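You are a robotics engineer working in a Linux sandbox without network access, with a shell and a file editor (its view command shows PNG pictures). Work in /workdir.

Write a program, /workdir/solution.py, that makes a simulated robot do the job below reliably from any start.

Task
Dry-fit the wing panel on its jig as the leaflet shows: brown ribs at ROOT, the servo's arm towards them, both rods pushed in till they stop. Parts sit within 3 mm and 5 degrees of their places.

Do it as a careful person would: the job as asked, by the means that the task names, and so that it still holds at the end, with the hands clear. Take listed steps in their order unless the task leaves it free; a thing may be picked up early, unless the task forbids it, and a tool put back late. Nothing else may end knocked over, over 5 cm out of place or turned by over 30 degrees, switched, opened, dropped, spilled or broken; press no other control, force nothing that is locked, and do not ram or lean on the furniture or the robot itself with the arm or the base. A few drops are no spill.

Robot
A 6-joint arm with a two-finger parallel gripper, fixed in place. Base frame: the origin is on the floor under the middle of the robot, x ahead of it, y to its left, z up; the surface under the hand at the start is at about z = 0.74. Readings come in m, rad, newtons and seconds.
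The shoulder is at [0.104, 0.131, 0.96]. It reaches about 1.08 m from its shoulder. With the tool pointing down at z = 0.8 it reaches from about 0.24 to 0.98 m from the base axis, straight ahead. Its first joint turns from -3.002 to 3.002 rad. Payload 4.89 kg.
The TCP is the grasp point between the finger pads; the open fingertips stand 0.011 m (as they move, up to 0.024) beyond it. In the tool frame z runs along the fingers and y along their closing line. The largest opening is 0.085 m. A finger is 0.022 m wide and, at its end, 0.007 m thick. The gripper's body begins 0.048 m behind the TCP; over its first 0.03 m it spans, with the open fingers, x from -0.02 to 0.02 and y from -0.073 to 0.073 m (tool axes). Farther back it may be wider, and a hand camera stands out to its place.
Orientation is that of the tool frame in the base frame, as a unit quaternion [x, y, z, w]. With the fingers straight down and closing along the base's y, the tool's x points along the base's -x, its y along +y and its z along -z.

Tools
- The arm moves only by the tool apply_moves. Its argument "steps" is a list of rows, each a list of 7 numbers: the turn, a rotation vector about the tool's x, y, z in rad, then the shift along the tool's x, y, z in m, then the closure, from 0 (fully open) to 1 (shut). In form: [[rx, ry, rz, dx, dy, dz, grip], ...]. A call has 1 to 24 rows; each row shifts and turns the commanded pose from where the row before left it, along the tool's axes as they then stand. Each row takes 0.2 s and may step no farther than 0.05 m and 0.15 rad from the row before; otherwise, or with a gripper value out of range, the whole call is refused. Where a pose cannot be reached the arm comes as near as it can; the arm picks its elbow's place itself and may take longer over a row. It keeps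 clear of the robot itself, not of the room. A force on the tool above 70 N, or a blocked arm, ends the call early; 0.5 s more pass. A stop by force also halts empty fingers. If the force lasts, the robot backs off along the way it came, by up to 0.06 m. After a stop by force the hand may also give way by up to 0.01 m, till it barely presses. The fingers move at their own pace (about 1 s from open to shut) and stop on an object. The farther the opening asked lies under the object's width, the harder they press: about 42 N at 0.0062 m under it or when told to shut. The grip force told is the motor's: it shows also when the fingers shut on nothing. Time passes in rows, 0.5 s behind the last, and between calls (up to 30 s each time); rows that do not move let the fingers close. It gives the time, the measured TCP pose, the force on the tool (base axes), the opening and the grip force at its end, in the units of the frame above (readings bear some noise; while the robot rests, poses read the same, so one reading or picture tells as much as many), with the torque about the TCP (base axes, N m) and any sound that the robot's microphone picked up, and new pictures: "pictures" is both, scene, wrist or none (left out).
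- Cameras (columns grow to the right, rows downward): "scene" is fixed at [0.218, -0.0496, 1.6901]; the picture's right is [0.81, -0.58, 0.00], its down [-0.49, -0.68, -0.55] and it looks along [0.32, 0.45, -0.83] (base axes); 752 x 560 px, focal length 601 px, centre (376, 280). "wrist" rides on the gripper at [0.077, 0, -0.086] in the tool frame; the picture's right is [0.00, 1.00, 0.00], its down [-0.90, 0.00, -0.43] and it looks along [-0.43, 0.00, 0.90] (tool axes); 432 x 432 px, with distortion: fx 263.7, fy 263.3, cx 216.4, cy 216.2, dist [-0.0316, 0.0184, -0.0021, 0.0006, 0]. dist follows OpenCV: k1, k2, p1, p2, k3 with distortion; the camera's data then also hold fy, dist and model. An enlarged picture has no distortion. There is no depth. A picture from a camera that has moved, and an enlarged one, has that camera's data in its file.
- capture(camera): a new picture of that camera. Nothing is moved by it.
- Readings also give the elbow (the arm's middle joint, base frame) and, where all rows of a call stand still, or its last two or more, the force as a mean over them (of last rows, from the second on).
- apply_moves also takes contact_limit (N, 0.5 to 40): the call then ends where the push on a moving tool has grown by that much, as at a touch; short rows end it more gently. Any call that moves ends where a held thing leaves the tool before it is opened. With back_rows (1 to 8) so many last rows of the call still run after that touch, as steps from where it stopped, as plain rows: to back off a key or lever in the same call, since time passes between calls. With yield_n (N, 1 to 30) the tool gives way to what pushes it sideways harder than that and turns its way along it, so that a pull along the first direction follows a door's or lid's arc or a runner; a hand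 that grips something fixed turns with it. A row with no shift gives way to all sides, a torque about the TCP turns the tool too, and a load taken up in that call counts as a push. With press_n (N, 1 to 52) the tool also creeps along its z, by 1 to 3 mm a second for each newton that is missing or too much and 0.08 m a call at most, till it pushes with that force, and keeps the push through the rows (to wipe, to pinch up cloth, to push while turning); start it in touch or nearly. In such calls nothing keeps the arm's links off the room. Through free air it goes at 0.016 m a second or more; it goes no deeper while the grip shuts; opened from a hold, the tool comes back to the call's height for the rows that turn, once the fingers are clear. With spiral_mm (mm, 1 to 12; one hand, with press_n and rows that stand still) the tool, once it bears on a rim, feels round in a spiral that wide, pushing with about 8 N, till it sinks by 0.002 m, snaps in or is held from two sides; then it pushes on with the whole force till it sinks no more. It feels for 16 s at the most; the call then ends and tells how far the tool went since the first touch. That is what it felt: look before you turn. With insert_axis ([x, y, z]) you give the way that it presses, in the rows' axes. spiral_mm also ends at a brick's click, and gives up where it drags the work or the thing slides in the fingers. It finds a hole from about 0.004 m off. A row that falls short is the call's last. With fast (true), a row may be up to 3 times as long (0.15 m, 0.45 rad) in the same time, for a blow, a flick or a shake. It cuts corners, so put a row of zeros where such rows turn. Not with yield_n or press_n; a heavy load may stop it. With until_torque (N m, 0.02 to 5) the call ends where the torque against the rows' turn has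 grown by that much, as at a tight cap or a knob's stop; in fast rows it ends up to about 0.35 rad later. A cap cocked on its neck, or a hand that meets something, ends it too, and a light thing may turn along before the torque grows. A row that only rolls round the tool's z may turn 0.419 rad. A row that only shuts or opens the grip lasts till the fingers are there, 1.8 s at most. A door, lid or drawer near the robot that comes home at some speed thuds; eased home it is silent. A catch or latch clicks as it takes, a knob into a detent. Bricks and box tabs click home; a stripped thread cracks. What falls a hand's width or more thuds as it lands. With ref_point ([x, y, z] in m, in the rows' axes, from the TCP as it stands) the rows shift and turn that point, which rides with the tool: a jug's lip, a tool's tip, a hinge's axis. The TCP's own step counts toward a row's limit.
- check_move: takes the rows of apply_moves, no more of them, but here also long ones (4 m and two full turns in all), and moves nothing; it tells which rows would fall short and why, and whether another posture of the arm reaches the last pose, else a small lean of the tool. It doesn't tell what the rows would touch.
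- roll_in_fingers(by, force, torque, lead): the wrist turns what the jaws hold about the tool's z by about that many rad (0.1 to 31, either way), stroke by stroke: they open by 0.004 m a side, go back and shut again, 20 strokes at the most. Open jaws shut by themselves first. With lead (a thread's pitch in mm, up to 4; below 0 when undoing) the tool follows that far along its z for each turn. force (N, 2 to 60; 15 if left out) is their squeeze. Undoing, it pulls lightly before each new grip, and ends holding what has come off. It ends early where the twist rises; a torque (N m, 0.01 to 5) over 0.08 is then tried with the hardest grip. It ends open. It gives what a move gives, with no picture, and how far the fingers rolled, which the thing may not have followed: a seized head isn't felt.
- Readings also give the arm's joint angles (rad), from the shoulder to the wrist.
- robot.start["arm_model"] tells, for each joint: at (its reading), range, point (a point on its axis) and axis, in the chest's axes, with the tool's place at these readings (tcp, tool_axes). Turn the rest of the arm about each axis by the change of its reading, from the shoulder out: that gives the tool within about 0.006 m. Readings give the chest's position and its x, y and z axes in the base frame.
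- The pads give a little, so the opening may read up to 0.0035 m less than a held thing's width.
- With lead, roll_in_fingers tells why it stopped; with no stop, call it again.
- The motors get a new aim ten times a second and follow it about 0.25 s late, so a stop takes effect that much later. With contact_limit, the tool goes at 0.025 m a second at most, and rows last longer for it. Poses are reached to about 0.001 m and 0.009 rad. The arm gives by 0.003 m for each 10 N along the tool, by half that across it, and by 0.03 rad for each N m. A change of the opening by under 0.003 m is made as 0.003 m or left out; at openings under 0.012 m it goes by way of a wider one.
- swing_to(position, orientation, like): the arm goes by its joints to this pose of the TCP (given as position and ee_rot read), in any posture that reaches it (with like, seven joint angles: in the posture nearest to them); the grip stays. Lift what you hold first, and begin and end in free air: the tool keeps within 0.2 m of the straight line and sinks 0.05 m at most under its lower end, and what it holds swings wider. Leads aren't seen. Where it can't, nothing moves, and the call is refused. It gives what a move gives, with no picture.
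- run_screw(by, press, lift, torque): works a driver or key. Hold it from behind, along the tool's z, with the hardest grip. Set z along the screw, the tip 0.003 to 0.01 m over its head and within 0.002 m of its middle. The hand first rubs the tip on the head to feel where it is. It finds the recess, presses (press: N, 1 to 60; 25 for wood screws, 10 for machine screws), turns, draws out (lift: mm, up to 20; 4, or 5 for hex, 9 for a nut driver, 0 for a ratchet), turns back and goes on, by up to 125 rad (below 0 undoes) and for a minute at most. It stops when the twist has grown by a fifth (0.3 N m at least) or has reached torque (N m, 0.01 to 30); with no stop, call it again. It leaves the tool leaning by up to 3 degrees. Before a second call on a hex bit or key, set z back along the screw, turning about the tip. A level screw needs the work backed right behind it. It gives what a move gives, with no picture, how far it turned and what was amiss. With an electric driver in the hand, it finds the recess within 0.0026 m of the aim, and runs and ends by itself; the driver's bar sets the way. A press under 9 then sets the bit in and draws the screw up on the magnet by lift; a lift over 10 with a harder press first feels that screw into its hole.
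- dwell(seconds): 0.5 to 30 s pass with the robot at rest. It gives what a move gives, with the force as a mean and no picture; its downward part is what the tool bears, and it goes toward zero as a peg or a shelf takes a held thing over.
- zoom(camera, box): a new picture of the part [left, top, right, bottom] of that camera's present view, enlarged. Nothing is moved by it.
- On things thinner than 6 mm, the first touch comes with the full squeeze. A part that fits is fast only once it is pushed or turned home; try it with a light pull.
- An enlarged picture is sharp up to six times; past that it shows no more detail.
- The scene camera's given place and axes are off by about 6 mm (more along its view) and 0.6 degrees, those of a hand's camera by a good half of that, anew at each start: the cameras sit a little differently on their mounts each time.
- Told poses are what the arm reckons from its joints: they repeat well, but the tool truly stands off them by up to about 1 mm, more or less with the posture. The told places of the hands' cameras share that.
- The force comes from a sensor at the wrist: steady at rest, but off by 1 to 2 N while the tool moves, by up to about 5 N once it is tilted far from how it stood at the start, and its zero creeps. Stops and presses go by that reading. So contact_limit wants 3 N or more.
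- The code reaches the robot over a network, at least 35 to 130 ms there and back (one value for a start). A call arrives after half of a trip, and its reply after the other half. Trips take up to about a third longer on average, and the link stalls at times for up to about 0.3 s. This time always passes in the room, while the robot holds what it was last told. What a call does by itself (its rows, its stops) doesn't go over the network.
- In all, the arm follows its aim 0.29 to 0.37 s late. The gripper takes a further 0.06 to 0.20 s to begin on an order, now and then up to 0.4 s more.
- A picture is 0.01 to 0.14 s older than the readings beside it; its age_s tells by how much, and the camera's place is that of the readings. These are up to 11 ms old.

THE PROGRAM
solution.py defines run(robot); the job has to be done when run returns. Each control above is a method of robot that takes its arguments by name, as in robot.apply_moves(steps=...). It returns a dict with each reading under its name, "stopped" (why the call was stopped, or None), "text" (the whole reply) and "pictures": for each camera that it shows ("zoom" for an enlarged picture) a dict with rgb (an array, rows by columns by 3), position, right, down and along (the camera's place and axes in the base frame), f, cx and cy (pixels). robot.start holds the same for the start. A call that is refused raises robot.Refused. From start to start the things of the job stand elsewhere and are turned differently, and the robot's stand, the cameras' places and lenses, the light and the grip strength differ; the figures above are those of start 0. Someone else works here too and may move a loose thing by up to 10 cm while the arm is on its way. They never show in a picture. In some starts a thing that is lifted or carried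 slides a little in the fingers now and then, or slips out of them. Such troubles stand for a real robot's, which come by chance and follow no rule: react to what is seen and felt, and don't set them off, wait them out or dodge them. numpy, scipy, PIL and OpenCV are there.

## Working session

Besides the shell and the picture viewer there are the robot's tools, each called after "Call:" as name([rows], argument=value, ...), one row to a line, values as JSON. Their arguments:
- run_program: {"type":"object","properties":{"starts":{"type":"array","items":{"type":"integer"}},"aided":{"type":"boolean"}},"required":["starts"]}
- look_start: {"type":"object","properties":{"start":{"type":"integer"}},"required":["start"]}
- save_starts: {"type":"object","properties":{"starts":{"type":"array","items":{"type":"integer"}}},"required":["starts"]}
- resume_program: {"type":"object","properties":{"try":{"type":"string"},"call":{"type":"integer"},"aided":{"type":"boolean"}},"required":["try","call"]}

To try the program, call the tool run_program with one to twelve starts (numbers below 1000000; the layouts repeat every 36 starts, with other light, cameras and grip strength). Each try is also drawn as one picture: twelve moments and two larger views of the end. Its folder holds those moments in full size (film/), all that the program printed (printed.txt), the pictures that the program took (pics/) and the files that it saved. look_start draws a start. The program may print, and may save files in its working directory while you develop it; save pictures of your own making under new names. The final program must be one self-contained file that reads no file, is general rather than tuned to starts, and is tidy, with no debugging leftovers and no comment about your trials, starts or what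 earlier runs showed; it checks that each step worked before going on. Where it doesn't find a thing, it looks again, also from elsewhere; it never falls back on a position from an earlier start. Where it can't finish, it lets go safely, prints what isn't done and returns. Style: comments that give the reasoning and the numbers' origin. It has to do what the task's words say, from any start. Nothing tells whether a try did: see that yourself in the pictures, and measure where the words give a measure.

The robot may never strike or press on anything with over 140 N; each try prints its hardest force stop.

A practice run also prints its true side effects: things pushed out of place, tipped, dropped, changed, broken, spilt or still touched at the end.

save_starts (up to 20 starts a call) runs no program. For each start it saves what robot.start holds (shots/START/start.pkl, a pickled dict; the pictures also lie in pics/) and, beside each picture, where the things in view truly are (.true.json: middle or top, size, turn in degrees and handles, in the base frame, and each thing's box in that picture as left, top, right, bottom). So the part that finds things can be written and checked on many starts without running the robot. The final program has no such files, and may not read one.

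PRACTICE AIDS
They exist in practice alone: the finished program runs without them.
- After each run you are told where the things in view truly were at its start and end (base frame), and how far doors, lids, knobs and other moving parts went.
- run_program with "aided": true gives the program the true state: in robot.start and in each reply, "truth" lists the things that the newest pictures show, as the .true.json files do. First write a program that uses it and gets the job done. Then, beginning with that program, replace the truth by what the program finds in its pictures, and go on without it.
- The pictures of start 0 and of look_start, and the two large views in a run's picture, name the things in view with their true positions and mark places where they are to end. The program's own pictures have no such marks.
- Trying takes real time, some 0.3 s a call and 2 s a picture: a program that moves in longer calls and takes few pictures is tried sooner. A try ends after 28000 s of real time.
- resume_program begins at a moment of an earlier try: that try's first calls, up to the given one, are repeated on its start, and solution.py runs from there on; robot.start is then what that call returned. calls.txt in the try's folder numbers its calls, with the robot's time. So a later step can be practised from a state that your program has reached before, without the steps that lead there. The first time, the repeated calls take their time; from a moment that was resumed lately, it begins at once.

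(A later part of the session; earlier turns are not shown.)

```bash
cd /workdir; cat src/00_head.py src/10_shapes.py
```

```text
"""Dry-fit the wing panel on its jig, in the order of the leaflet.

Lengths are in mm and poses are 4 x 4 matrices; metres appear only at the robot's controls.
"""
import collections
import contextlib
import itertools
from dataclasses import dataclass, field

import cv2
import numpy as np
from scipy.spatial.transform import Rotation


class Trouble(Exception):
    """The job can't go on; the message says what was seen or felt."""


class Lost(Trouble):
    """A part is nowhere to be seen."""


class Mishap(Trouble):
    """A step did not work out, but is worth another try."""


# ---------------------------------------------------------------------------------------------
# Poses
# ---------------------------------------------------------------------------------------------

def frame(axes=np.eye(3), origin=(0, 0, 0)):
    pose = np.eye(4)
    pose[:3, :3], pose[:3, 3] = axes, origin
    return pose


def shift(x=0.0, y=0.0, z=0.0):
    return frame(origin=(x, y, z))


def turn(axis, degrees):
    return frame(Rotation.from_euler(axis, degrees, degrees=True).as_matrix())


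def inverse(pose):
    return frame(pose[:3, :3].T, -pose[:3, :3].T @ pose[:3, 3])


def carry(pose, points):
    """The points, given in the pose's own axes, in the axes that the pose is given in."""
    return np.asarray(points, float) @ pose[:3, :3].T + pose[:3, 3]


def to_vector(pose):
    """A pose as six numbers: its shift (mm) and its rotation vector (rad)."""
    return np.r_[pose[:3, 3], Rotation.from_matrix(pose[:3, :3]).as_rotvec()]


def from_vector(vector):
    return frame(Rotation.from_rotvec(vector[3:]).as_matrix(), vector[:3])


def blend(start, end, share):
    return start @ from_vector(share * to_vector(inverse(start) @ end))


def heading(pose):
    """The direction of the pose's x axis seen from above, in degrees."""
    return np.degrees(np.arctan2(pose[1, 0], pose[0, 0]))


def unit(vectors):
    return vectors / np.maximum(np.linalg.norm(vectors, axis=-1, keepdims=True), 1e-9)


def wrap(degrees):
    return (degrees + 180) % 360 - 180


# The tool with its fingers straight down, closing along y, and the camera on the -x side.
DOWN = frame(np.diag([-1.0, 1.0, -1.0]))


# ---------------------------------------------------------------------------------------------
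# Solids
# ---------------------------------------------------------------------------------------------

def box(xs, ys, zs):
    """A cell: eight corners, with x changing slowest and z fastest."""
    return np.array(list(itertools.product(xs, ys, zs)), float)


def slabs(top, bottom, ys):
    """Cells of a plate between two outlines z(x), given as corner lists; it spans ys."""
    cells = []
    breaks = np.unique([x for x, _ in [*top, *bottom]])
    for left, right in zip(breaks, breaks[1:]):
        # Read a hair inside the slab, since an outline may jump at a break.
        cells.append([(x, y, np.interp(inside, *np.transpose(outline)))
                      for x, inside in ((left, left + 1e-6), (right, right - 1e-6))
                      for y in ys for outline in (bottom, top)])
    return list(np.array(cells))


def bar(top, bottom, xs):
    """Cells of a bar along x whose section lies between two outlines z(y)."""
    return [cell.reshape(2, 2, 2, 3).transpose(1, 0, 2, 3).reshape(8, 3)[:, [1, 0, 2]]
            for cell in slabs(top, bottom, xs)]


def notch(middle, width, rim, floor, bevel=(0, 0)):
    """Outline corners of a notch cut from the level rim to the level floor."""
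    half, knee = width / 2, rim + np.sign(floor - rim) * bevel[1]
    side = [(half + bevel[0], rim), (half, knee), (half, floor)]
    return [(middle - x, z) for x, z in side] + [(middle + x, z) for x, z in side[::-1]]


class Solid:
    """A body made of convex six-sided cells, with sample points along its edges."""

    FACES = np.array([(0, 1, 3, 2), (4, 5, 7, 6), (0, 1, 5, 4), (2, 3, 7, 6), (0, 2, 6, 4),
                      (1, 3, 7, 5)])
    EDGES = [(a, a | bit) for a in range(8) for bit in (1, 2, 4) if not a & bit]

    def __init__(self, cells, spacing=3.0, smooth=False):
        self.smooth = smooth            # its facets stand for a round surface
        self.cells = np.array(cells, float)
        self.corners = self.cells.reshape(-1, 3)
        self.low, self.high = self.corners.min(0), self.corners.max(0)
        self.size, self.middle = self.high - self.low, (self.high + self.low) / 2
        self.extremes = box(*zip(self.low, self.high))
        quads = self.cells[:, self.FACES]
        normals = unit(np.cross(quads[:, :, 2] - quads[:, :, 0], quads[:, :, 3] - quads[:, :, 1]))
        outward = quads.mean(2) - self.cells.mean(1)[:, None]
        self.normals = normals * np.sign((normals * outward).sum(-1, keepdims=True))
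        self.offsets = (self.normals * quads.mean(2)).sum(-1)
        self.points, self.tangents = self._edge_samples(spacing)

    def _heights(self, points):
        """Height of each point over each face of each cell."""
        flat = points @ self.normals.reshape(-1, 3).T - self.offsets.ravel()
        return flat.reshape(len(points), len(self.cells), 6)

    def distance(self, points):
        """Distance from the surface, negative inside (a little short beside edges)."""
        return self._heights(points).max(2).min(1)

    def clearance(self, points, most):
        """The least distance of any of the points, or most if they are all farther off."""
        near = points[((points > self.low - most) & (points < self.high + most)).all(1)]
        return self.distance(near).min(initial=most)

    def core(self):
        """Points well inside the body, spread all over its length."""
        points = self.middle + (self.points - self.middle) * (0.97, 0.4, 0.85)
        return points[self.distance(points) < 0]

    def filling(self):
        """Points spread evenly through the body."""
        points = np.random.default_rng(0).uniform(self.low, self.high, (4000, 3))
        return points[self.distance(points) < 0]

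    def blocks(self, points, eye, margin=0):
        """Whether the body, grown by the margin, stands between each point and the eye."""
        start = self._heights(points) - margin
        rate = self._heights(eye[None]) - margin - start
        crossing = -start / np.where(np.abs(rate) < 1e-9, 1e-9, rate)
        enter = np.where(rate <= -1e-9, crossing, 0).max(2)
        leave = np.where(rate > -1e-9, crossing, 1).min(2)
        return (np.maximum(enter, 0) < np.minimum(leave, 1)).any(1)

    def _edge_samples(self, spacing):
        """Points a hair outside the body's creases; seams between cells are left out."""
        points, tangents = [], []
        for cell, (a, b) in itertools.product(self.cells, self.EDGES):
            length = np.linalg.norm(cell[b] - cell[a])
            if length > 0.9:
                count = int(np.ceil(min(length / spacing + 1, length / 1.2)))
                shares = (np.arange(count) + 0.5) / count
                points.extend(cell[a] + np.outer(shares, cell[b] - cell[a]))
                tangents.extend([(cell[b] - cell[a]) / length] * count)
        _, first = np.unique(np.round(points, 2) + 0.0, axis=0, return_index=True)
        points, tangents = np.array(points)[first], np.array(tangents)[first]
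        # On a flat face just half of a small ring round the point is free of material.
        across = unit(np.cross(tangents, (0.31, 0.52, 0.79)))
        ring = [np.cos(a) * across + np.sin(a) * np.cross(tangents, across)
                for a in np.arange(32) * np.pi / 16]
        free = np.array([self.distance(points + 0.02 * way) > 0 for way in ring])
        crease = (free.sum(0) != 16) & free.any(0)
        outward = unit((free[..., None] * ring).sum(0))
        return (points + 0.02 * outward)[crease], tangents[crease]


# ---------------------------------------------------------------------------------------------
# The kit, as measured in close pictures of it
# ---------------------------------------------------------------------------------------------
# The jig's axes: x from the leading to the trailing edge, y from ROOT to TIP, z up from the
# middle of its top. Every part has its length along x, is gripped across y, and stands on z = 0.

BOARD = (200, 360, 18)
STATIONS = np.arange(-154, 155, 44)             # y of the ribs, ROOT first
SPAR_LINES = (-32, 28)                          # x of the two spars
LEADING_LINE, TRAILING_LINE = -77, 77.5         # x of the edge strips' middles
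STRIP_END = 164                                 # half the length of spars and strips
TOP_SPAR_FLOORS = (21.2, 16)                    # z of the ribs' two top notches
ROD_HOLES = ((-18, 12.6), (45, 9.3))            # x and z of the brown ribs' holes
ROD_LENGTH = 130
SLOT_BEVEL = (1.2, 2)
RIB_BOTTOM = [(-75, 0), *notch(-32, 4.5, 0, 7.2, SLOT_BEVEL), *notch(28, 4.5, 0, 7.2, SLOT_BEVEL),
              (76, 0)]
RIB_TOP = [(-75, 13.5), (-71.5, 16), (-60, 21.5), (-45, 26), (-36.4, 27), (-35.3, 25),
           (-35.3, 21.2), (-28.7, 21.2), (-28.7, 26), (-27.6, 28), (-4, 27), (23.6, 22.8),
           (24.7, 20.8), (24.7, 16), (31.3, 16), (31.3, 19), (32.4, 21), (56, 16), (76, 10)]
PLATE_TOP = [(-75, 18), (-71, 27), (-62, 33), (-44, 36), (36, 36), (62, 32), (72, 25), (76, 16)]


def slotted_spar_solid():
    cuts = sorted([(y, 4.5, 14, 6.8, SLOT_BEVEL) for y in STATIONS] + [(0, 14.6, 14, 10, (0.9, 2))])
    top = [(-STRIP_END, 14), *[corner for cut in cuts for corner in notch(*cut)], (STRIP_END, 14)]
    return Solid(slabs(top, [(-STRIP_END, 0), (STRIP_END, 0)], (-2, 2)), 5)


def edge_strip_solid(back, front):
    """A strip from two sections: the whole back, and the front that is notched for the ribs."""
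    def piece(top, xs):
        return bar(top, [(top[0][0], 0), (top[-1][0], 0)], xs)
    ends = np.sort(np.r_[-STRIP_END, STATIONS - 2.6, STATIONS + 2.6, STRIP_END]).reshape(-1, 2)
    return Solid(piece(back, (-STRIP_END, STRIP_END)) + [c for xs in ends for c in piece(front, xs)], 5)


def tray_solid():
    cells = [box((-27.7, 27.7), (-15.5, 15.5), (0, 3)), box((-32, -27.7), (-7, 7), (0, 3)),
             box((27.7, 32), (-7, 7), (0, 3))]
    for sx, sy in itertools.product((-1, 1), repeat=2):
        cells += [box((15.3 * sx, 18.3 * sx), (6.3 * sy, 12.3 * sy), (3, 8.5)),
                  box((11.8 * sx, 17.8 * sx), (12.3 * sy, 15.3 * sy), (3, 8.5))]
    return Solid(cells)


def servo_solid():
    """The case, its label, and the arm that stands up beside its +x face."""
    arm = [(x, 4 + side * half, z) for x in (13.6, 15.6) for side in (-1, 1)
           for half, z in ((3, 4), (2, 26.5))]
    return Solid([box((-12, 12), (-15, 15), (0, 11)), box((-9.6, 9.6), (-9, 9), (11, 11.05)), arm], 2)


def rod_solid(diameter):
    """A rod as a bar of 14 sides."""
    angles = np.linspace(np.pi, 0, 8) * 0.998 + 0.003
    top = np.c_[np.cos(angles), 1 + np.sin(angles)] * diameter / 2
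    bottom = np.c_[top[:, 0], diameter - top[:, 1]]
    return Solid(bar(top, bottom, (-ROD_LENGTH / 2, ROD_LENGTH / 2)), 3, smooth=True)


def jig_solid():
    """The board with its guide pegs: a pair on each strip at y = +-88, and a stop at each end."""
    cells = [box((-BOARD[0] / 2, BOARD[0] / 2), (-BOARD[1] / 2, BOARD[1] / 2), (-BOARD[2], 0))]
    for x, width in ((LEADING_LINE, 14), (SPAR_LINES[0], 4), (SPAR_LINES[1], 4), (TRAILING_LINE, 13)):
        for sx, sy in itertools.product((-1, 1), repeat=2):
            face = x + sx * (width / 2 + 0.4)
            cells.append(box((face, face + 3.8 * sx), (81 * sy, 95 * sy), (0, 6)))
        cells += [box((x - 4, x + 4), (164.4 * sy, 168.4 * sy), (0, 8)) for sy in (-1, 1)]
    return Solid(cells)


def printed_lines():
    """Points and directions along the parts' outlines that are printed on the jig."""
    long_lines = np.array([-84, -70.2, -33.85, -30.15, 26.15, 29.85, 71.15, 84])
    cross_lines = np.r_[STATIONS - 1.88, STATIONS + 1.88]
    samples = [(x, y, 0, 0, 1, 0) for x in long_lines for y in np.arange(-160, 161, 4)
               if np.abs(cross_lines - y).min() > 3]
    samples += [(x, y, 0, 1, 0, 0) for y in cross_lines for x in np.arange(-66, 68, 4)
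                if np.abs(long_lines - x).min() > 3]
    return np.hsplit(np.array(samples, float), 2)


JIG, JIG_LINES = jig_solid(), printed_lines()
BARE_BOARD = Solid(JIG.cells[:1], 8)
```

```bash
cd /workdir; grep END runs/062_*/log.txt | grep -E "top spar|rod|servo|tray" | sed 's/runs.062_start//; s/.log.txt:END//' | paste - - - - | cut -c1-220; cat src/15_kinds.py
```

```text
73 top spar [-32.2  -5.1  24.3] -90.00 tilt 0	73 top spar [27.8 -5.1 19.3] -90.00 tilt 0	73 wing joiner rod [ -18.2 -132.1   12.2] -90.00 tilt 9	73 locating rod [  44.8 -132.1    9.2] -90.00 tilt 9
75 top spar [-32.2  -4.9  24.4] -90.00 tilt 0	75 top spar [27.8 -4.2 19.4] -90.00 tilt 0	75 wing joiner rod [ -18.8 -132.9   12.3] -90.00 tilt 9	75 locating rod [  45.2 -132.2    9.3] -90.00 tilt 9
79 top spar [-31.9  -4.1  24. ] -90.00 tilt 0	79 top spar [28.1 -4.4 19. ] -90.00 tilt 0	79 wing joiner rod [ -17.7 -132.1   11.7] 91.00 tilt 9	79 locating rod [  45.3 -131.5    8.7] 90.00 tilt 10
80 top spar [-32.1  -5.2  24.3] 90.00 tilt 0	80 top spar [27.9 -4.3 19.3] 90.00 tilt 0	80 wing joiner rod [ -18.4 -132.2   12.3] 90.00 tilt 9	80 locating rod [  44.6 -132.3    9.3] 90.00 tilt 9
82 top spar [-31.6  -4.3  23.7] 90.00 tilt 0	82 top spar [28.4 -4.3 18.7] 90.00 tilt 0	82 wing joiner rod [ -17.5 -133.3   11.8] -89.00 tilt 9	82 locating rod [  45.5 -132.3    8.7] 90.00 tilt 9
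83 top spar [27.8 -4.  19.1] -90.00 tilt 0	83 top spar [-32.2  -4.2  24.1] -90.00 tilt 0	83 wing joiner rod [ -18.7 -133.1   12. ] -90.00 tilt 9	83 locating rod [  44.3 -131.9    9. ] 90.00 tilt 9
84 top spar [28.  -4.1 19.3] -90.00 tilt 0	84 top spar [-32.   -4.3  24.3] 90.00 tilt 0	84 wing joiner rod [ -18.7 -133.2   12.3] -90.00 tilt 9	84 locating rod [  44.3 -132.1    9.3] 90.00 tilt 9
85 top spar [-31.6  -4.4  24.7] -90.00 tilt 0	85 top spar [28.4 -3.5 19.8] -90.00 tilt 0	85 wing joiner rod [ -17.9 -131.4   12.5] 90.00 tilt 9	85 locating rod [  45.1 -131.5    9.6] 90.00 tilt 9
86 top spar [28.  -5.1 18.1] -90.00 tilt 0	86 top spar [-32.   -5.   23.2] 90.00 tilt 0	86 wing joiner rod [ -17.  -133.1   11.3] 90.00 tilt 9	86 locating rod [  45.  -132.1    8.2] 90.00 tilt 9
87 top spar [-32.   -4.   24.4] -90.00 tilt 0	87 top spar [28.  -4.1 19.3] -90.00 tilt 0	87 wing joiner rod [ -18.2 -132.    12.2] -90.00 tilt 9	87 locating rod [  44.8 -132.1    9.2] 90.00 tilt 9
88 top spar [-32.1  -4.5  24.1] -90.00 tilt 0	88 top spar [27.9 -3.5 19.1] 90.00 tilt 0	88 wing joiner rod [ -18.1 -132.5   12.1] 90.00 tilt 9	88 locating rod [  44.9 -131.5    9.2] 90.00 tilt 9
89 top spar [-31.2  -4.9  24.2] -90.00 tilt 0	89 top spar [28.8 -5.  19.2] -90.00 tilt 0	89 wing joiner rod [ -17.4 -131.9   12.1] 90.00 tilt 9	89 locating rod [  45.6 -132.     9. ] 90.00 tilt 9
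# A colour is three logarithms: red over green, blue over green, and brightness, each against the
# jig's white. A thing's colours are a path from its lit faces to its shaded ones.
WHITE = [(0, 0, 0.2), (0, -0.03, -0.7)]
FIXTURE = [(-0.03, 0.09, -0.9), (-0.05, 0.05, -1.9)]
SERVO_CASE = [(-0.03, 0, -2.2), (0.03, 0, -1.2)]
SERVO_LABEL = [(1.05, -0.2, -1.45), (1.25, -0.2, -0.9), (0.75, 0, -0.5), (0.3, 0.08, -0.25)]


# The rods' holder: its plate, the rods' distance in it, and their undersides' height.
CRADLE, CRADLE_PITCH, CRADLE_SEAT = (120, 50), 34, 20
QUARTER_TURNS = [frame(axes) for axes in Rotation.create_group("O").as_matrix()]


@dataclass(eq=False)
class Kind:
    """A kind of part."""
    name: str
    solid: Solid
    colours: list
    places: list                    # its poses on the jig
    entry: float                    # how far over its place it can first touch something
    depths: tuple                   # how far the fingertips go down past its top, best first
    stations: tuple = (0,)          # where along it the fingers may hold
    sides: tuple = ()               # the turns that lay it on another side than its foot
    symmetric: bool = False         # whether it is the same end for end
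    face: tuple = ()                # paler colours that it shows with its side to the lamp

    def __post_init__(self):
        core = self.solid.core()
        self.pieces = np.array_split(core[np.argsort(core[:, 0])], 1 + int(self.solid.size[0] / 100))

    def colours_at(self, pose):
        return self.colours if pose[2, 2] > 0.9 else [*self.face, *self.colours]

    def patches(self, pose):
        """Pairs of points and of the colours that they have to show at that pose."""
        return [(carry(pose, piece), self.colours_at(pose)) for piece in self.pieces]

    def paint(self, pose, points, tints):
        """How near the tints, a row for each of its points, lie to its colours there."""
        return likeness(tints, self.colours_at(pose))

    @property
    def white(self):
        """Whether it has white on it, which hardly shows against the jig."""
        return self.colours is WHITE

    @property
    def rod(self):
        return self.solid.smooth

    @property
    def leanings(self):
        """Turns at which it may lean on something."""
        rolls = [turn("x", side * degrees) for side in (-1, 1) for degrees in (30, 60, 120, 150) if self.sides]
        return rolls + [turn("y", degrees) for degrees in (-25, 25) if self.solid.size[0] < 100]

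    def laid(self, ground, lies):
        """Its poses with its middle over the ground frame's origin: in each of the lies, and
        each way round that looks much the same from afar."""
        poses = []
        for lie in lies:
            pose = lie @ shift(*-self.solid.middle)
            pose = shift(z=-carry(pose, self.solid.corners)[:, 2].min()) @ pose
            ways = (0, 90, 180, 270) if self.solid.size[0] < 1.5 * self.solid.size[1] else (0, 180)
            ways = (0,) if self.symmetric and abs(lie[2, 2]) > 0.5 else ways
            poses += [ground @ turn("z", way) @ pose for way in ways]
        return poses


class Servo(Kind):
    """A black case with a red label on its top, and a white arm."""

    white = True

    def patches(self, pose):
        """Its glossy walls mirror what stands round it, so only the face that is up tells."""
        axis = np.abs(pose[2, :3]).argmax()
        face = box((-7, 7), (-7, 7), (3, 8))
        face[:, axis] = self.solid.cells[0][-1 if pose[2, axis] > 0 else 0, axis]
        return [(carry(pose, face), SERVO_LABEL if face[:, 2].min() > 10 else SERVO_CASE),
                (carry(pose, np.linspace((14.6, 4, 16), (14.6, 4, 26), 8)), WHITE)]

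    def paint(self, pose, points, tints):
        return np.where(points[:, :1] > 13, likeness(tints, WHITE), likeness(tints, self.colours))


def make_kit():
    """The kinds of parts, in the order in which the leaflet fits them."""
    spanwise = turn("z", -90)
    strip = dict(entry=8, stations=np.arange(-128, 129, 8))
    left, right, over = [turn("x", degrees) for degrees in (90, -90, 180)]
    edge = dict(strip, sides=(left, right, over))
    # Upside down, a rib rocks on its curved top by up to 9 degrees.
    rib = dict(entry=16, depths=(19, 12, 8), stations=np.arange(-50, 51, 5),
               sides=(left, right, over @ turn("y", -5)))
    ribs = [shift(0.1, y) for y in STATIONS]    # the middle of their play between the edge strips
    rib_solid = Solid(slabs(RIB_TOP, RIB_BOTTOM, (-2, 2)))
    leading = edge_strip_solid([(-7, 6), (-5.5, 9.7), (-2, 12.7), (1.4, 14)], [(1.4, 14), (7, 16)])
    trailing = edge_strip_solid([(-6.5, 9), (0.9, 10.4)], [(0.9, 10.4), (6.5, 11.5)])
    kit = [
        Kind("slotted spar", slotted_spar_solid(),
             [(0.27, -0.41, -0.4), (0.25, -0.45, -1.2), (0.24, -0.2, -0.95)],
             [shift(x) @ spanwise for x in SPAR_LINES],
             depths=(12, 8), sides=(left, over), symmetric=True, **strip),
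        Kind("leading edge strip", leading, [(0.1, -0.19, 0.05), (0.09, -0.28, -0.7)],
             [shift(LEADING_LINE) @ spanwise], depths=(14.5,), **edge),
        Kind("trailing edge strip", trailing, WHITE,
             [shift(TRAILING_LINE) @ turn("z", 90)], depths=(9.5,), **edge),
        Kind("servo tray", tray_solid(), [(-0.38, 0.42, -0.45), (-0.5, 0.5, -1.2)],
             [shift(-2, 0, 10)], entry=4, depths=(9, 5, 2.5), sides=(over, left), symmetric=True),
        Servo("servo", servo_solid(), SERVO_CASE + SERVO_LABEL, [shift(-2, 0, 13) @ spanwise],
              entry=5.5, depths=(4.6, 21), stations=(-12, -7, 0, 7, 12),
              sides=(left, right, turn("y", 85), turn("y", -90), turn("y", 149))),
        Kind("brown rib", rib_solid, [(0.26, -0.21, -0.9), (0.37, -0.43, -1.7)],
             ribs[:2], **rib),
        Kind("pale rib", rib_solid, [(0.21, -0.38, -0.35), (0.18, -0.42, -1.1)],
             ribs[2:7], face=[(0.07, -0.18, 0.15)], **rib),
        Kind("tip plate", Solid(slabs(PLATE_TOP, RIB_BOTTOM, (-2, 2))),
             [(0.28, -0.8, -0.4), (0.33, -1.7, -0.9)], ribs[7:], **rib),
        # A top spar is aimed to end 1 mm short of the tip plate.
        Kind("top spar", Solid([box((-156, 156), (-3, 3), (0, 6))], 5),
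             [(0.49, -0.24, -0.4), (0.53, -0.3, -1.1)],
             [shift(x, -5, z) @ spanwise for x, z in zip(SPAR_LINES, TOP_SPAR_FLOORS)],
             depths=(12, 8, 4.8), symmetric=True, **strip),
    ]
    # A rod stops on the first pale rib, which has no holes. It is held 42 mm from its tail,
    # clear of the cradle's posts, which stand 15 to 28 mm from each end.
    middle = STATIONS[2] - 2 - ROD_LENGTH / 2
    rods = (("black rod", 8, [(-0.02, 0.07, -0.7), (-0.02, 0.02, -1.9)]),
            ("steel rod", 6, [(-0.01, 0.02, 0.2), (-0.06, -0.02, -0.9)]))
    for (name, diameter, colours), (x, z) in zip(rods, ROD_HOLES):
        kit.append(Kind(name, rod_solid(diameter), colours,
                        [shift(x, middle, z - diameter / 2) @ spanwise], entry=0,
                        depths=(diameter / 2 + 8, diameter - 0.8), stations=(-23, 0, 23), symmetric=True))
    return kit


@dataclass(eq=False)
class Part:
    """A part as last seen, with the shares of its edges, of its colours and of its ends and
    notches that showed."""
    kind: Kind
    pose: np.ndarray
    edges: float = 0.0
    colour: float = 0.0
    ends: float = 0.0
    place: np.ndarray = None        # its place on the jig, once it was seen to sit there
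    let_in: bool = False            # whether it was last felt to go home
    snags: int = 0                  # how often in a row it could not be taken
    bumps: list = field(default_factory=list)       # where the fingertips stood each time
    searches: int = 0               # how often another was looked for instead

    @property
    def middle(self):
        return carry(self.pose, self.kind.solid.middle)

    @property
    def corners(self):
        return carry(self.pose, self.kind.solid.extremes)

    @property
    def vertices(self):
        return carry(self.pose, self.kind.solid.corners)

    @property
    def bearing(self):
        """A frame at its middle, with x along its length and y level. A slope of under 4 mm from
        end to end is only the scatter of a fit."""
        along = self.pose[:3, 0] if abs(self.pose[2, 0]) < 0.7 else self.pose[:3, 1]
        along = unit(along * (1, 1, abs(along[2]) * self.kind.solid.size[0] > 4))
        across = unit(np.cross((0, 0, 1), along))
        return frame(np.transpose([along, across, np.cross(along, across)]), self.middle)

    @property
    def axis(self):
        """Points along its middle line."""
        return carry(self.bearing, np.linspace((-0.5, 0, 0), (0.5, 0, 0), 20) * self.kind.solid.size)

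    @property
    def lie(self):
        """The quarter turn on which it lies."""
        axes = (inverse(self.bearing) @ self.pose)[:3, :3]
        return max(QUARTER_TURNS, key=lambda quarter: (quarter[:3, :3] * axes).sum())

    @property
    def upright(self):
        return self.pose[2, 2] > 0.9

    @property
    def squared(self):
        """Its pose without tilts of under 12 degrees, which the fingers' pads take out anyway."""
        pose = self.bearing @ self.lie @ shift(*-self.kind.solid.middle)
        return pose if pose[:3, 2] @ self.pose[:3, 2] > np.cos(np.radians(12)) else self.pose

    @property
    def ground(self):
        """Its bearing, lowered to its underside."""
        return self.bearing @ shift(z=carry(inverse(self.bearing), self.vertices)[:, 2].min())

    @property
    def score(self):
        return self.edges * self.colour

    @property
    def sure(self):
        """True parts show 0.3 to 0.8 of their edges (the black servo 0.22 or more) and 0.7 to 1 of
        their colours."""
        return self.edges > 0.18 and self.colour > 0.5

    def covers(self, other):
        """Whether the other's middle line runs through this part's spot, at about its height."""
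        heights = [part.corners[:, 2] for part in (self, other)]
        outline = cv2.convexHull(self.corners[:, :2].astype(np.float32))
        inside = [cv2.pointPolygonTest(outline, point[:2], True) > -2 for point in other.axis]
        return min(map(max, heights)) - max(map(min, heights)) > -6 and np.mean(inside) > 0.4
```

```bash
cd /workdir; cat src/20_hand.py src/30_fit.py
```

```text
# ---------------------------------------------------------------------------------------------
# The hand and its camera
# ---------------------------------------------------------------------------------------------

# The camera's stated mount in the tool's axes: it leans 25.5 degrees towards the fingers.
CAMERA = shift(77, 0, -86) @ turn("y", -25.5) @ turn("z", 90)
FULL_GAP = 85.2
PICTURE_SIZE, FOCAL_LENGTH = 432, 264


def fingertip(gap):
    """How far the fingertips stand beyond the TCP: they swing on links of 57 mm."""
    return 24 - 57 + np.sqrt(57 ** 2 - (gap / 2 - 6) ** 2)


def gripper_solid(gap):
    """Wrist, body, camera, links and fingers in the tool's axes, a little too large."""
    tip, half = fingertip(gap), gap / 2
    cells = [box((-58, 58), (-58, 58), (-300, -180)), box((-38, 38), (-45, 45), (-180, -62)),
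             box((-20, 20), (-60, 60), (-62, -46)), box((62, 100), (-20, 20), (-125, -92))]
    # Cross sections: z, half the width, and y of the inner and the outer face.
    finger = [(tip, 11, half, half + 7), (tip - 34, 11, half, half + 7.5),
              (tip - 38, 11.5, half, half + 17), (tip - 46, 18, half + 2, half + 30),
              (-46, 20, 3, 62 + half / 4)]
    backing = [(tip - 5, 7, half + 6, half + 11), (tip - 10, 7, half + 6, half + 13.5),
               (tip - 36, 7, half + 6, half + 14)]
    for side, levels in itertools.product((-1, 1), (finger, backing)):
        for lower, upper in zip(levels, levels[1:]):
            cells.append([(sx * level[1], side * level[2 + k], level[0])
                          for sx in (-1, 1) for k in (0, 1) for level in (upper, lower)])
    return Solid(cells, 4)


def posture(pose):
    """How many mm the arm could reach beyond this tool pose, and the last joint's angle in
    degrees. The lengths are those of robot.start["arm_model"]."""
    wrist = pose[:3, 3] - 242 * pose[:3, 2] - (60, 0, 960)
    swing = np.arctan2(wrist[1], wrist[0]) - np.arcsin(127 / max(np.hypot(*wrist[:2]), 127))
    sideways = np.array([-np.sin(swing), np.cos(swing), 0])
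    forward = unit(np.cross(pose[:3, 2], sideways))
    spare = 817 - np.linalg.norm(wrist - 100 * forward - 127 * sideways)
    return spare, np.degrees(np.arctan2(forward @ pose[:3, 1], -forward @ pose[:3, 0]))


def reachable(pose, margin=18):
    """The arm stops some 15 mm short of full stretch, and its last joint at 175 degrees."""
    spare, twist = posture(pose)
    return spare > margin and abs(twist) < 168


class Picture:
    """A wrist picture with the camera's geometry. Its hand pose comes from the camera's data,
    which are ten times finer than the pose readings."""

    def __init__(self, data, hand):
        self.owner, self.gap = hand, hand.gap
        self.rgb = hand.evenly_exposed(np.asarray(data["rgb"], np.float32))
        left, _, right = np.linalg.svd(np.transpose([data["right"], data["down"], data["along"]]))
        self.told = frame(left @ right, 1000 * np.asarray(data["position"]))
        self.hand = self.told @ inverse(CAMERA)
        self.focal = np.array([data["f"], data.get("fy", data["f"])])
        self.centre = np.array([data["cx"], data["cy"]])
        self.distortion = data.get("dist", (0, 0, 0, 0, 0))
        self.limit = np.array(self.rgb.shape[1::-1]) - 3

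    @property
    def camera(self):
        return self.told @ self.owner.mount_error

    @property
    def eye(self):
        return self.camera[:3, 3]

    def project(self, points, camera=None):
        local = carry(inverse(self.camera if camera is None else camera), points)
        x, y = np.moveaxis(np.clip(local[..., :2] / np.maximum(local[..., 2:], 1), -1.5, 1.5), -1, 0)
        k1, k2, p1, p2, _ = self.distortion
        r2 = x * x + y * y
        radial = 1 + k1 * r2 + k2 * r2 * r2
        return self.centre + self.focal * np.stack(
            [x * radial + 2 * p1 * x * y + p2 * (r2 + 2 * x * x),
             y * radial + 2 * p2 * x * y + p1 * (r2 + 2 * y * y)], -1)

    def colours(self, pixels):
        """Colours at a two-dimensional array of pixel positions."""
        return cv2.remap(self.rgb, pixels.astype(np.float32), None, cv2.INTER_LINEAR,
                         borderMode=cv2.BORDER_REPLICATE)

    def samples(self, points):
        """The colours of those of the points that it sees."""
        return self.colours(self.project(points)[None])[0][self.sees(points)]

    def tints(self, points):
        return self.owner.tint(self.colours(self.project(points)[None])[0])

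    def sees(self, points, bodies=()):
        """Whether points are in the picture and hidden neither by the gripper nor by bodies,
        which are pairs of a solid and its pose."""
        pixels = self.project(points)
        seen = ((pixels > 2) & (pixels < self.limit)).all(-1)
        for solid, pose in [(self.owner.gripper(self.gap), self.hand), *bodies]:
            back = inverse(pose)
            seen[seen] = ~solid.blocks(carry(back, points[seen]), carry(back, self.eye))
        return seen


class Hand:
    """Moves the tool through poses in the base frame and takes the wrist pictures."""

    def __init__(self, robot):
        self.robot, self.reading = robot, robot.start
        self.mount_error = np.eye(4)
        self.white = None               # the colour that this camera gives the jig
        self.table_tint = None
        self.closure = 0.0
        self.aim = self.pose            # what the robot's commanded pose is believed to be
        self._grippers = {}

    @property
    def pose(self):
        return frame(Rotation.from_quat(self.reading["ee_rot"]).as_matrix(),
                     1000 * np.asarray(self.reading["position"]))

    @property
    def gap(self):
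        return 1000 * self.reading["finger_gap"]

    @property
    def force(self):
        return np.array(self.reading["force"], float)

    def gripper(self, gap):
        gap = round(gap)
        if gap not in self._grippers:
            self._grippers[gap] = gripper_solid(gap)
        return self._grippers[gap]

    def tint(self, rgb):
        """Colours in the terms of the kit's table. The 8 added levels calm the grain in shadows."""
        red, green, blue = np.moveaxis((rgb + 8) / (self.white + 8), -1, 0)
        return np.log(np.stack([red / green, blue / green, (red + green + blue) / 3], -1))

    def evenly_exposed(self, rgb):
        """Each picture sets its own exposure; this undoes that by the table's brightness."""
        if self.table_tint is None:
            return rgb
        tints = self.tint(cv2.resize(rgb, (54, 54), interpolation=cv2.INTER_AREA)) - self.table_tint
        table = np.linalg.norm(tints[..., :2], axis=2) < 0.08
        return rgb / np.float32(np.exp(np.median(tints[table, 2]))) if table.mean() > 0.1 else rgb

    def _rows(self, poses, stride, swing):
        rows, last = [], self.aim
        for pose in poses:
            whole = to_vector(inverse(last) @ pose)
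            count = int(np.ceil(max(np.linalg.norm(whole[:3]) / stride,
                                    np.linalg.norm(whole[3:]) / swing, 1) - 1e-6))
            for k in range(count):
                axes = Rotation.from_rotvec(whole[3:] * k / count).as_matrix()
                rows.append([*(whole[3:] / count).tolist(),
                             *(axes.T @ whole[:3] / count / 1000).tolist(), self.closure])
            last = pose
        return rows

    def move(self, *poses, stride=40, swing=0.14, **options):
        """Goes through the poses, by stride mm and swing rad a row at most, and comes to rest.
        Returns why the robot stopped short, or None."""
        rows = self._rows(poses, stride, swing) + [[0.0] * 6 + [self.closure]]
        for first in range(0, len(rows), 24):
            self.reading = self.robot.apply_moves(steps=rows[first:first + 24], **options)
            if self.reading["stopped"]:
                self.aim = self.pose
                return self.reading["stopped"]
        # Poses are reached to 1 mm and 0.009 rad. More means that the arm fell short, and the
        # rest is scatter round the commanded pose, which readings therefore correct only in part.
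        miss = to_vector(inverse(poses[-1]) @ self.pose)
        short = np.linalg.norm(miss[:3]) > 6 or np.linalg.norm(miss[3:]) > 0.04
        self.aim = blend(poses[-1], self.pose, 1 if short else 0.5)
        return "out of reach" if short else None

    def way(self, target, level, retreat=0):
        """Poses that lead up to the level (a height of the TCP), across and down to the target.
        The way across lies by retreat nearer to the robot, and on it the wrist turns the way
        round that its last joint allows. The corners come twice, so the arm doesn't cut them."""
        start, end = [shift(z=max(level - pose[2, 3], 0)) @ pose for pose in (self.aim, target)]
        twists = [posture(pose)[1] for pose in (start, end)]
        plain = [shift(-retreat) @ pose @ turn("z", -twist) for pose, twist in zip((start, end), twists)]
        across = [blend(*plain, share) @ turn("z", np.interp(share, (0, 1), twists))
                  for share in np.linspace(0, 1, 2 + int(abs(twists[1] - twists[0]) / 50))]
        return [start, *across, end, target]

    def feel_down(self, width, force):
        """Feels round, in a spiral so many mm wide, for where the tool sinks, and presses on."""
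        self.reading = self.robot.apply_moves(steps=[[0.0] * 6 + [self.closure]] * 2, spiral_mm=width,
                                              press_n=force, insert_axis=(-self.pose[2, :3]).tolist())
        self.aim = self.pose

    def open_to(self, gap):
        self.closure = float(np.clip(1 - gap / FULL_GAP, 0, 1))
        self.reading = self.robot.apply_moves(steps=[[0.0] * 6 + [self.closure]] * 2)

    def picture(self):
        return Picture(self.robot.capture(camera="wrist")["pictures"]["wrist"], self)

    def scene(self):
        return Picture(self.robot.capture(camera="scene")["pictures"]["scene"], self)

    def enlarged(self, middle, size):
        left, top = np.clip(np.subtract(middle, size / 2), 0, PICTURE_SIZE - size)
        area = [float(v) for v in (left, top, left + size, top + size)]
        return Picture(self.robot.zoom(camera="wrist", box=area)["pictures"]["zoom"], self)


# ---------------------------------------------------------------------------------------------
# Fitting a solid to pictures
# ---------------------------------------------------------------------------------------------

STEP = 0.5                                      # px between the samples of a colour profile


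def likeness(tints, colours):
    """How near tints lie to a path of colours, from 0 to 1. Light varies the brightness far more
    than the hue, and strong hues more than weak ones."""
    best = 0
    for start, end in zip(np.float32(colours), np.float32(colours)[1:]):
        leeway = np.float32((0.06, 0.08, 0.3)) + np.abs(start + end) * np.float32((0.07, 0.07, 0))
        way, off = (end - start) / leeway, (tints - start) / leeway
        off -= np.clip(off @ way / (way @ way), 0, 1)[..., None] * way
        best = np.maximum(best, 1 / (1 + ((off ** 2).sum(-1) / 3) ** 2))
    return best


class Marks:
    """Model points in one picture, and for each the few places across its edge where the
    picture shows an edge (or a printed line): offsets in px, and strengths from 0 to 1."""

    def __init__(self, picture, pose, points, tangents, reach):
        self.picture, self.points = picture, points
        world = carry(pose, points)
        self.pixels = picture.project(world)
        along = picture.project(world + 0.5 * tangents @ pose[:3, :3].T) - self.pixels
        self.normals = unit(along[:, ::-1] * (1, -1))
        # The few edges that cross a part's length are all that fixes it lengthwise.
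        self.crossing = np.abs(tangents[:, 0]) < 0.7
        self.reach = reach
        steps = int(np.ceil((reach + 3) / STEP))
        self.grid = np.arange(-steps, steps + 1) * STEP
        line = self.pixels[:, None] + self.grid[:, None] * self.normals[:, None]
        self.profiles = np.mean([picture.colours(line + k * unit(along)[:, None])
                                 for k in (-1, 0, 1)], 0)
        self.inside = ((line > 0) & (line < picture.limit + 2)).all(-1)

    def shifted(self, values, pixels):
        return np.roll(values, -int(pixels / STEP), 1)

    def keep_peaks(self, response, strength):
        before, after = np.roll(response, 1, 1), np.roll(response, -1, 1)
        peak = (response > before) & (response >= after) & (np.abs(self.grid) <= self.reach)
        between = (before - after) / (2 * np.minimum(before + after - 2 * response, -1e-6))
        strength = strength * peak * self.inside
        best = np.argsort(-strength, 1)[:, :2 + int(self.reach / 3)]
        self.offsets = np.take_along_axis(self.grid + STEP * between, best, 1)
        self.strengths = np.take_along_axis(strength, best, 1)
        return self


def edge_marks(picture, solid, pose, paint, bodies, reach):
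    """Marks on the solid's visible edges. They count the more, the better the colours on their
    two sides agree with where the solid is."""
    world = carry(pose, solid.points)
    eye = carry(inverse(pose), picture.eye)
    rays = solid.points - eye
    sideways = np.cross(unit(rays), solid.tangents)
    seen = np.linalg.norm(sideways, axis=1) > 0.3           # an edge seen end on has no direction
    seen[seen] = picture.sees(world[seen], [*bodies, (solid, pose)])
    points, tangents, sideways = solid.points[seen], solid.tangents[seen], unit(sideways[seen])
    # An edge is part of the outline if the solid lies on just one side of it.
    step = 0.2 if solid.smooth else 0.5
    covered = np.array([solid.blocks(points + side * step * sideways + 0.2 * rays[seen], eye)
                        for side in (-1, 1)])
    used = covered[0] != covered[1] if solid.smooth else np.ones(len(points), bool)
    if used.sum() < 6:
        return None
    marks = Marks(picture, pose, points[used], tangents[used], reach)
    towards = picture.project(carry(pose, (points + sideways)[used])) - marks.pixels
    covered = np.where((towards * marks.normals).sum(1) > 0, covered[:, used], covered[::-1, used])
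    marks.outline = covered[0] != covered[1]

    change = np.linalg.norm(marks.shifted(marks.profiles, 1) - marks.shifted(marks.profiles, -1), axis=2)
    # Contrast, with a floor that keeps the grain in dark places from counting.
    contrast = change / (np.linalg.norm(marks.profiles, axis=2) + 60)
    strength = contrast ** 2 / (contrast ** 2 + 0.07 ** 2)
    if paint:
        alike = paint(pose, marks.points, picture.owner.tint(marks.profiles))
        sides = [np.maximum(marks.shifted(alike, 1.5 * side), marks.shifted(alike, 2.5 * side))
                 for side in (-1, 1)]
        inner = np.where(covered[0][:, None], sides[0], sides[1])
        outer = np.where(covered[0][:, None], sides[1], sides[0])
        strength *= np.where(marks.outline[:, None], (0.1 + 0.9 * inner) * (1 - 0.5 * outer),
                             0.05 + 0.45 * np.minimum(*sides))
    return marks.keep_peaks(change, strength)


def line_marks(picture, pose, bodies, reach):
    """Marks on the thin dark lines that are printed on the jig."""
    points, tangents = JIG_LINES
    seen = picture.sees(carry(pose, points + (0, 0, 0.05)), [*bodies, (JIG, pose)])
    if seen.sum() < 6:
        return None
    marks = Marks(picture, pose, points[seen], tangents[seen], reach)
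    red = marks.profiles[..., 0] + 10                       # blue ink is darkest in the red
    before, after = marks.shifted(red, -2), marks.shifted(red, 2)
    depth = np.maximum(1 - red / np.minimum(before, after), 0)
    marks.outline = np.ones(seen.sum(), bool)
    return marks.keep_peaks(before + after - 2 * red, depth ** 2 / (depth ** 2 + 0.04 ** 2))


@dataclass
class Evidence:
    """How well a model's points lie on the edges in the pictures."""
    share: float = 0.0              # of all points, weighted
    crossing: float = 0.0           # of those on its ends and notches
    count: int = 0

    @property
    def surplus(self):
        """How many more points lie on an edge than would by chance (about 15 in 100)."""
        return (self.share - 0.15) * self.count


def solve(marks, project, sigmas, start, tries):
    """The small change (a vector, with prior spread sigmas about zero) that lays the points on
    their marks, and the evidence for it.

    project(marks, change) gives the points' pixels; the marks were taken at the change start."""
    def across(change):
        return np.concatenate([((project(m, change) - m.pixels) * m.normals).sum(1) for m in marks])

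    slopes = np.transpose([across(start + 0.01 * step) / 0.01 for step in np.diag(sigmas)])
    offsets = np.concatenate([m.offsets for m in marks]) + (slopes @ (start / sigmas))[:, None]
    strengths = np.concatenate([m.strengths for m in marks])
    crossing = np.concatenate([m.crossing for m in marks])
    # Crossing edges weigh more, up to half of the whole.
    weights = np.where(crossing, np.clip((~crossing).sum() / max(crossing.sum(), 1), 1, 5), 1)
    weights *= np.where(np.concatenate([m.outline for m in marks]), 1, 0.5)

    def support(changes, blur):
        misses = offsets - (changes @ slopes.T)[..., None]
        return strengths * np.exp(-0.5 * (misses / blur) ** 2)

    def settle(change, blur):
        for blur in np.geomspace(blur, 0.5, 8):
            pull = support(change, blur)
            total = pull.sum(1)
            targets = (pull * offsets).sum(1) / (total + 1e-9)
            # Neighbouring marks share their errors, so each counts as if good to 2 px only.
            trust = weights * total / (total + 0.15) * np.minimum(strengths.max(1) * 2, 1) / (1.5 + blur) ** 2
            change = np.linalg.solve(slopes.T @ (slopes * trust[:, None]) + np.eye(len(sigmas)),
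                                     slopes.T @ (trust * targets))
        return change

    def share(change):
        return support(change, 0.8).max(1) @ weights / weights.sum()

    def best_of(guesses, blur, count):
        rough = support(guesses, blur).max(2) @ weights
        return [settle(guess, blur) for guess in guesses[np.argsort(-rough)[:count]]]

    def merit(change):
        return share(change) * (1 - 0.004 * change @ change)

    blur = max(marks[0].reach / 4, 0.8)
    best = settle(start / sigmas, blur)
    if tries:
        draws = np.random.default_rng(0).normal(size=(200, len(sigmas)))
        best = max([best, *best_of(draws, blur, tries)], key=merit)
        # Long edges leave the first coordinate open, so that one is scanned by itself.
        scan = np.array([[first, *best[1:]] for first in np.linspace(-3, 3, 41)])
        best = max([best, *best_of(scan, 1, 2)], key=merit)
    found = support(best, 0.8).max(1)
    return best * sigmas, Evidence(share(best), found @ crossing / max(crossing.sum(), 1), len(found))


def fit(solid, paint, pose, pictures, spread, bodies=(), tries=3):
    """The solid's pose refined in the pictures, and the evidence for it.
    spread: how far it may be off, along (mm) and about (degrees) its own axes."""
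    sigmas = np.r_[spread[:3], np.radians(spread[3:])]
    middle = shift(*solid.middle)

    def moved(change):
        return pose @ middle @ from_vector(change) @ inverse(middle)

    def project(marks, change):
        return marks.picture.project(carry(moved(change), marks.points))

    # The first search covers twice the spread, as the nearest picture shows it.
    scale = max(p.focal[0] / np.linalg.norm(p.eye - carry(pose, solid.middle)) for p in pictures)
    stray = max(*sigmas[:3], *(sigmas[4:] * solid.size[0] / 3))
    change = np.zeros(6)
    for reach, count in ((np.clip(2 * scale * stray, 3, 20), tries), (3, 0)):
        marks = [edge_marks(p, solid, moved(change), paint, bodies, reach) for p in pictures]
        marks = [m for m in marks if m]
        if not marks:
            return pose, Evidence()
        change, evidence = solve(marks, project, sigmas, change, count)
    return moved(change), evidence
```

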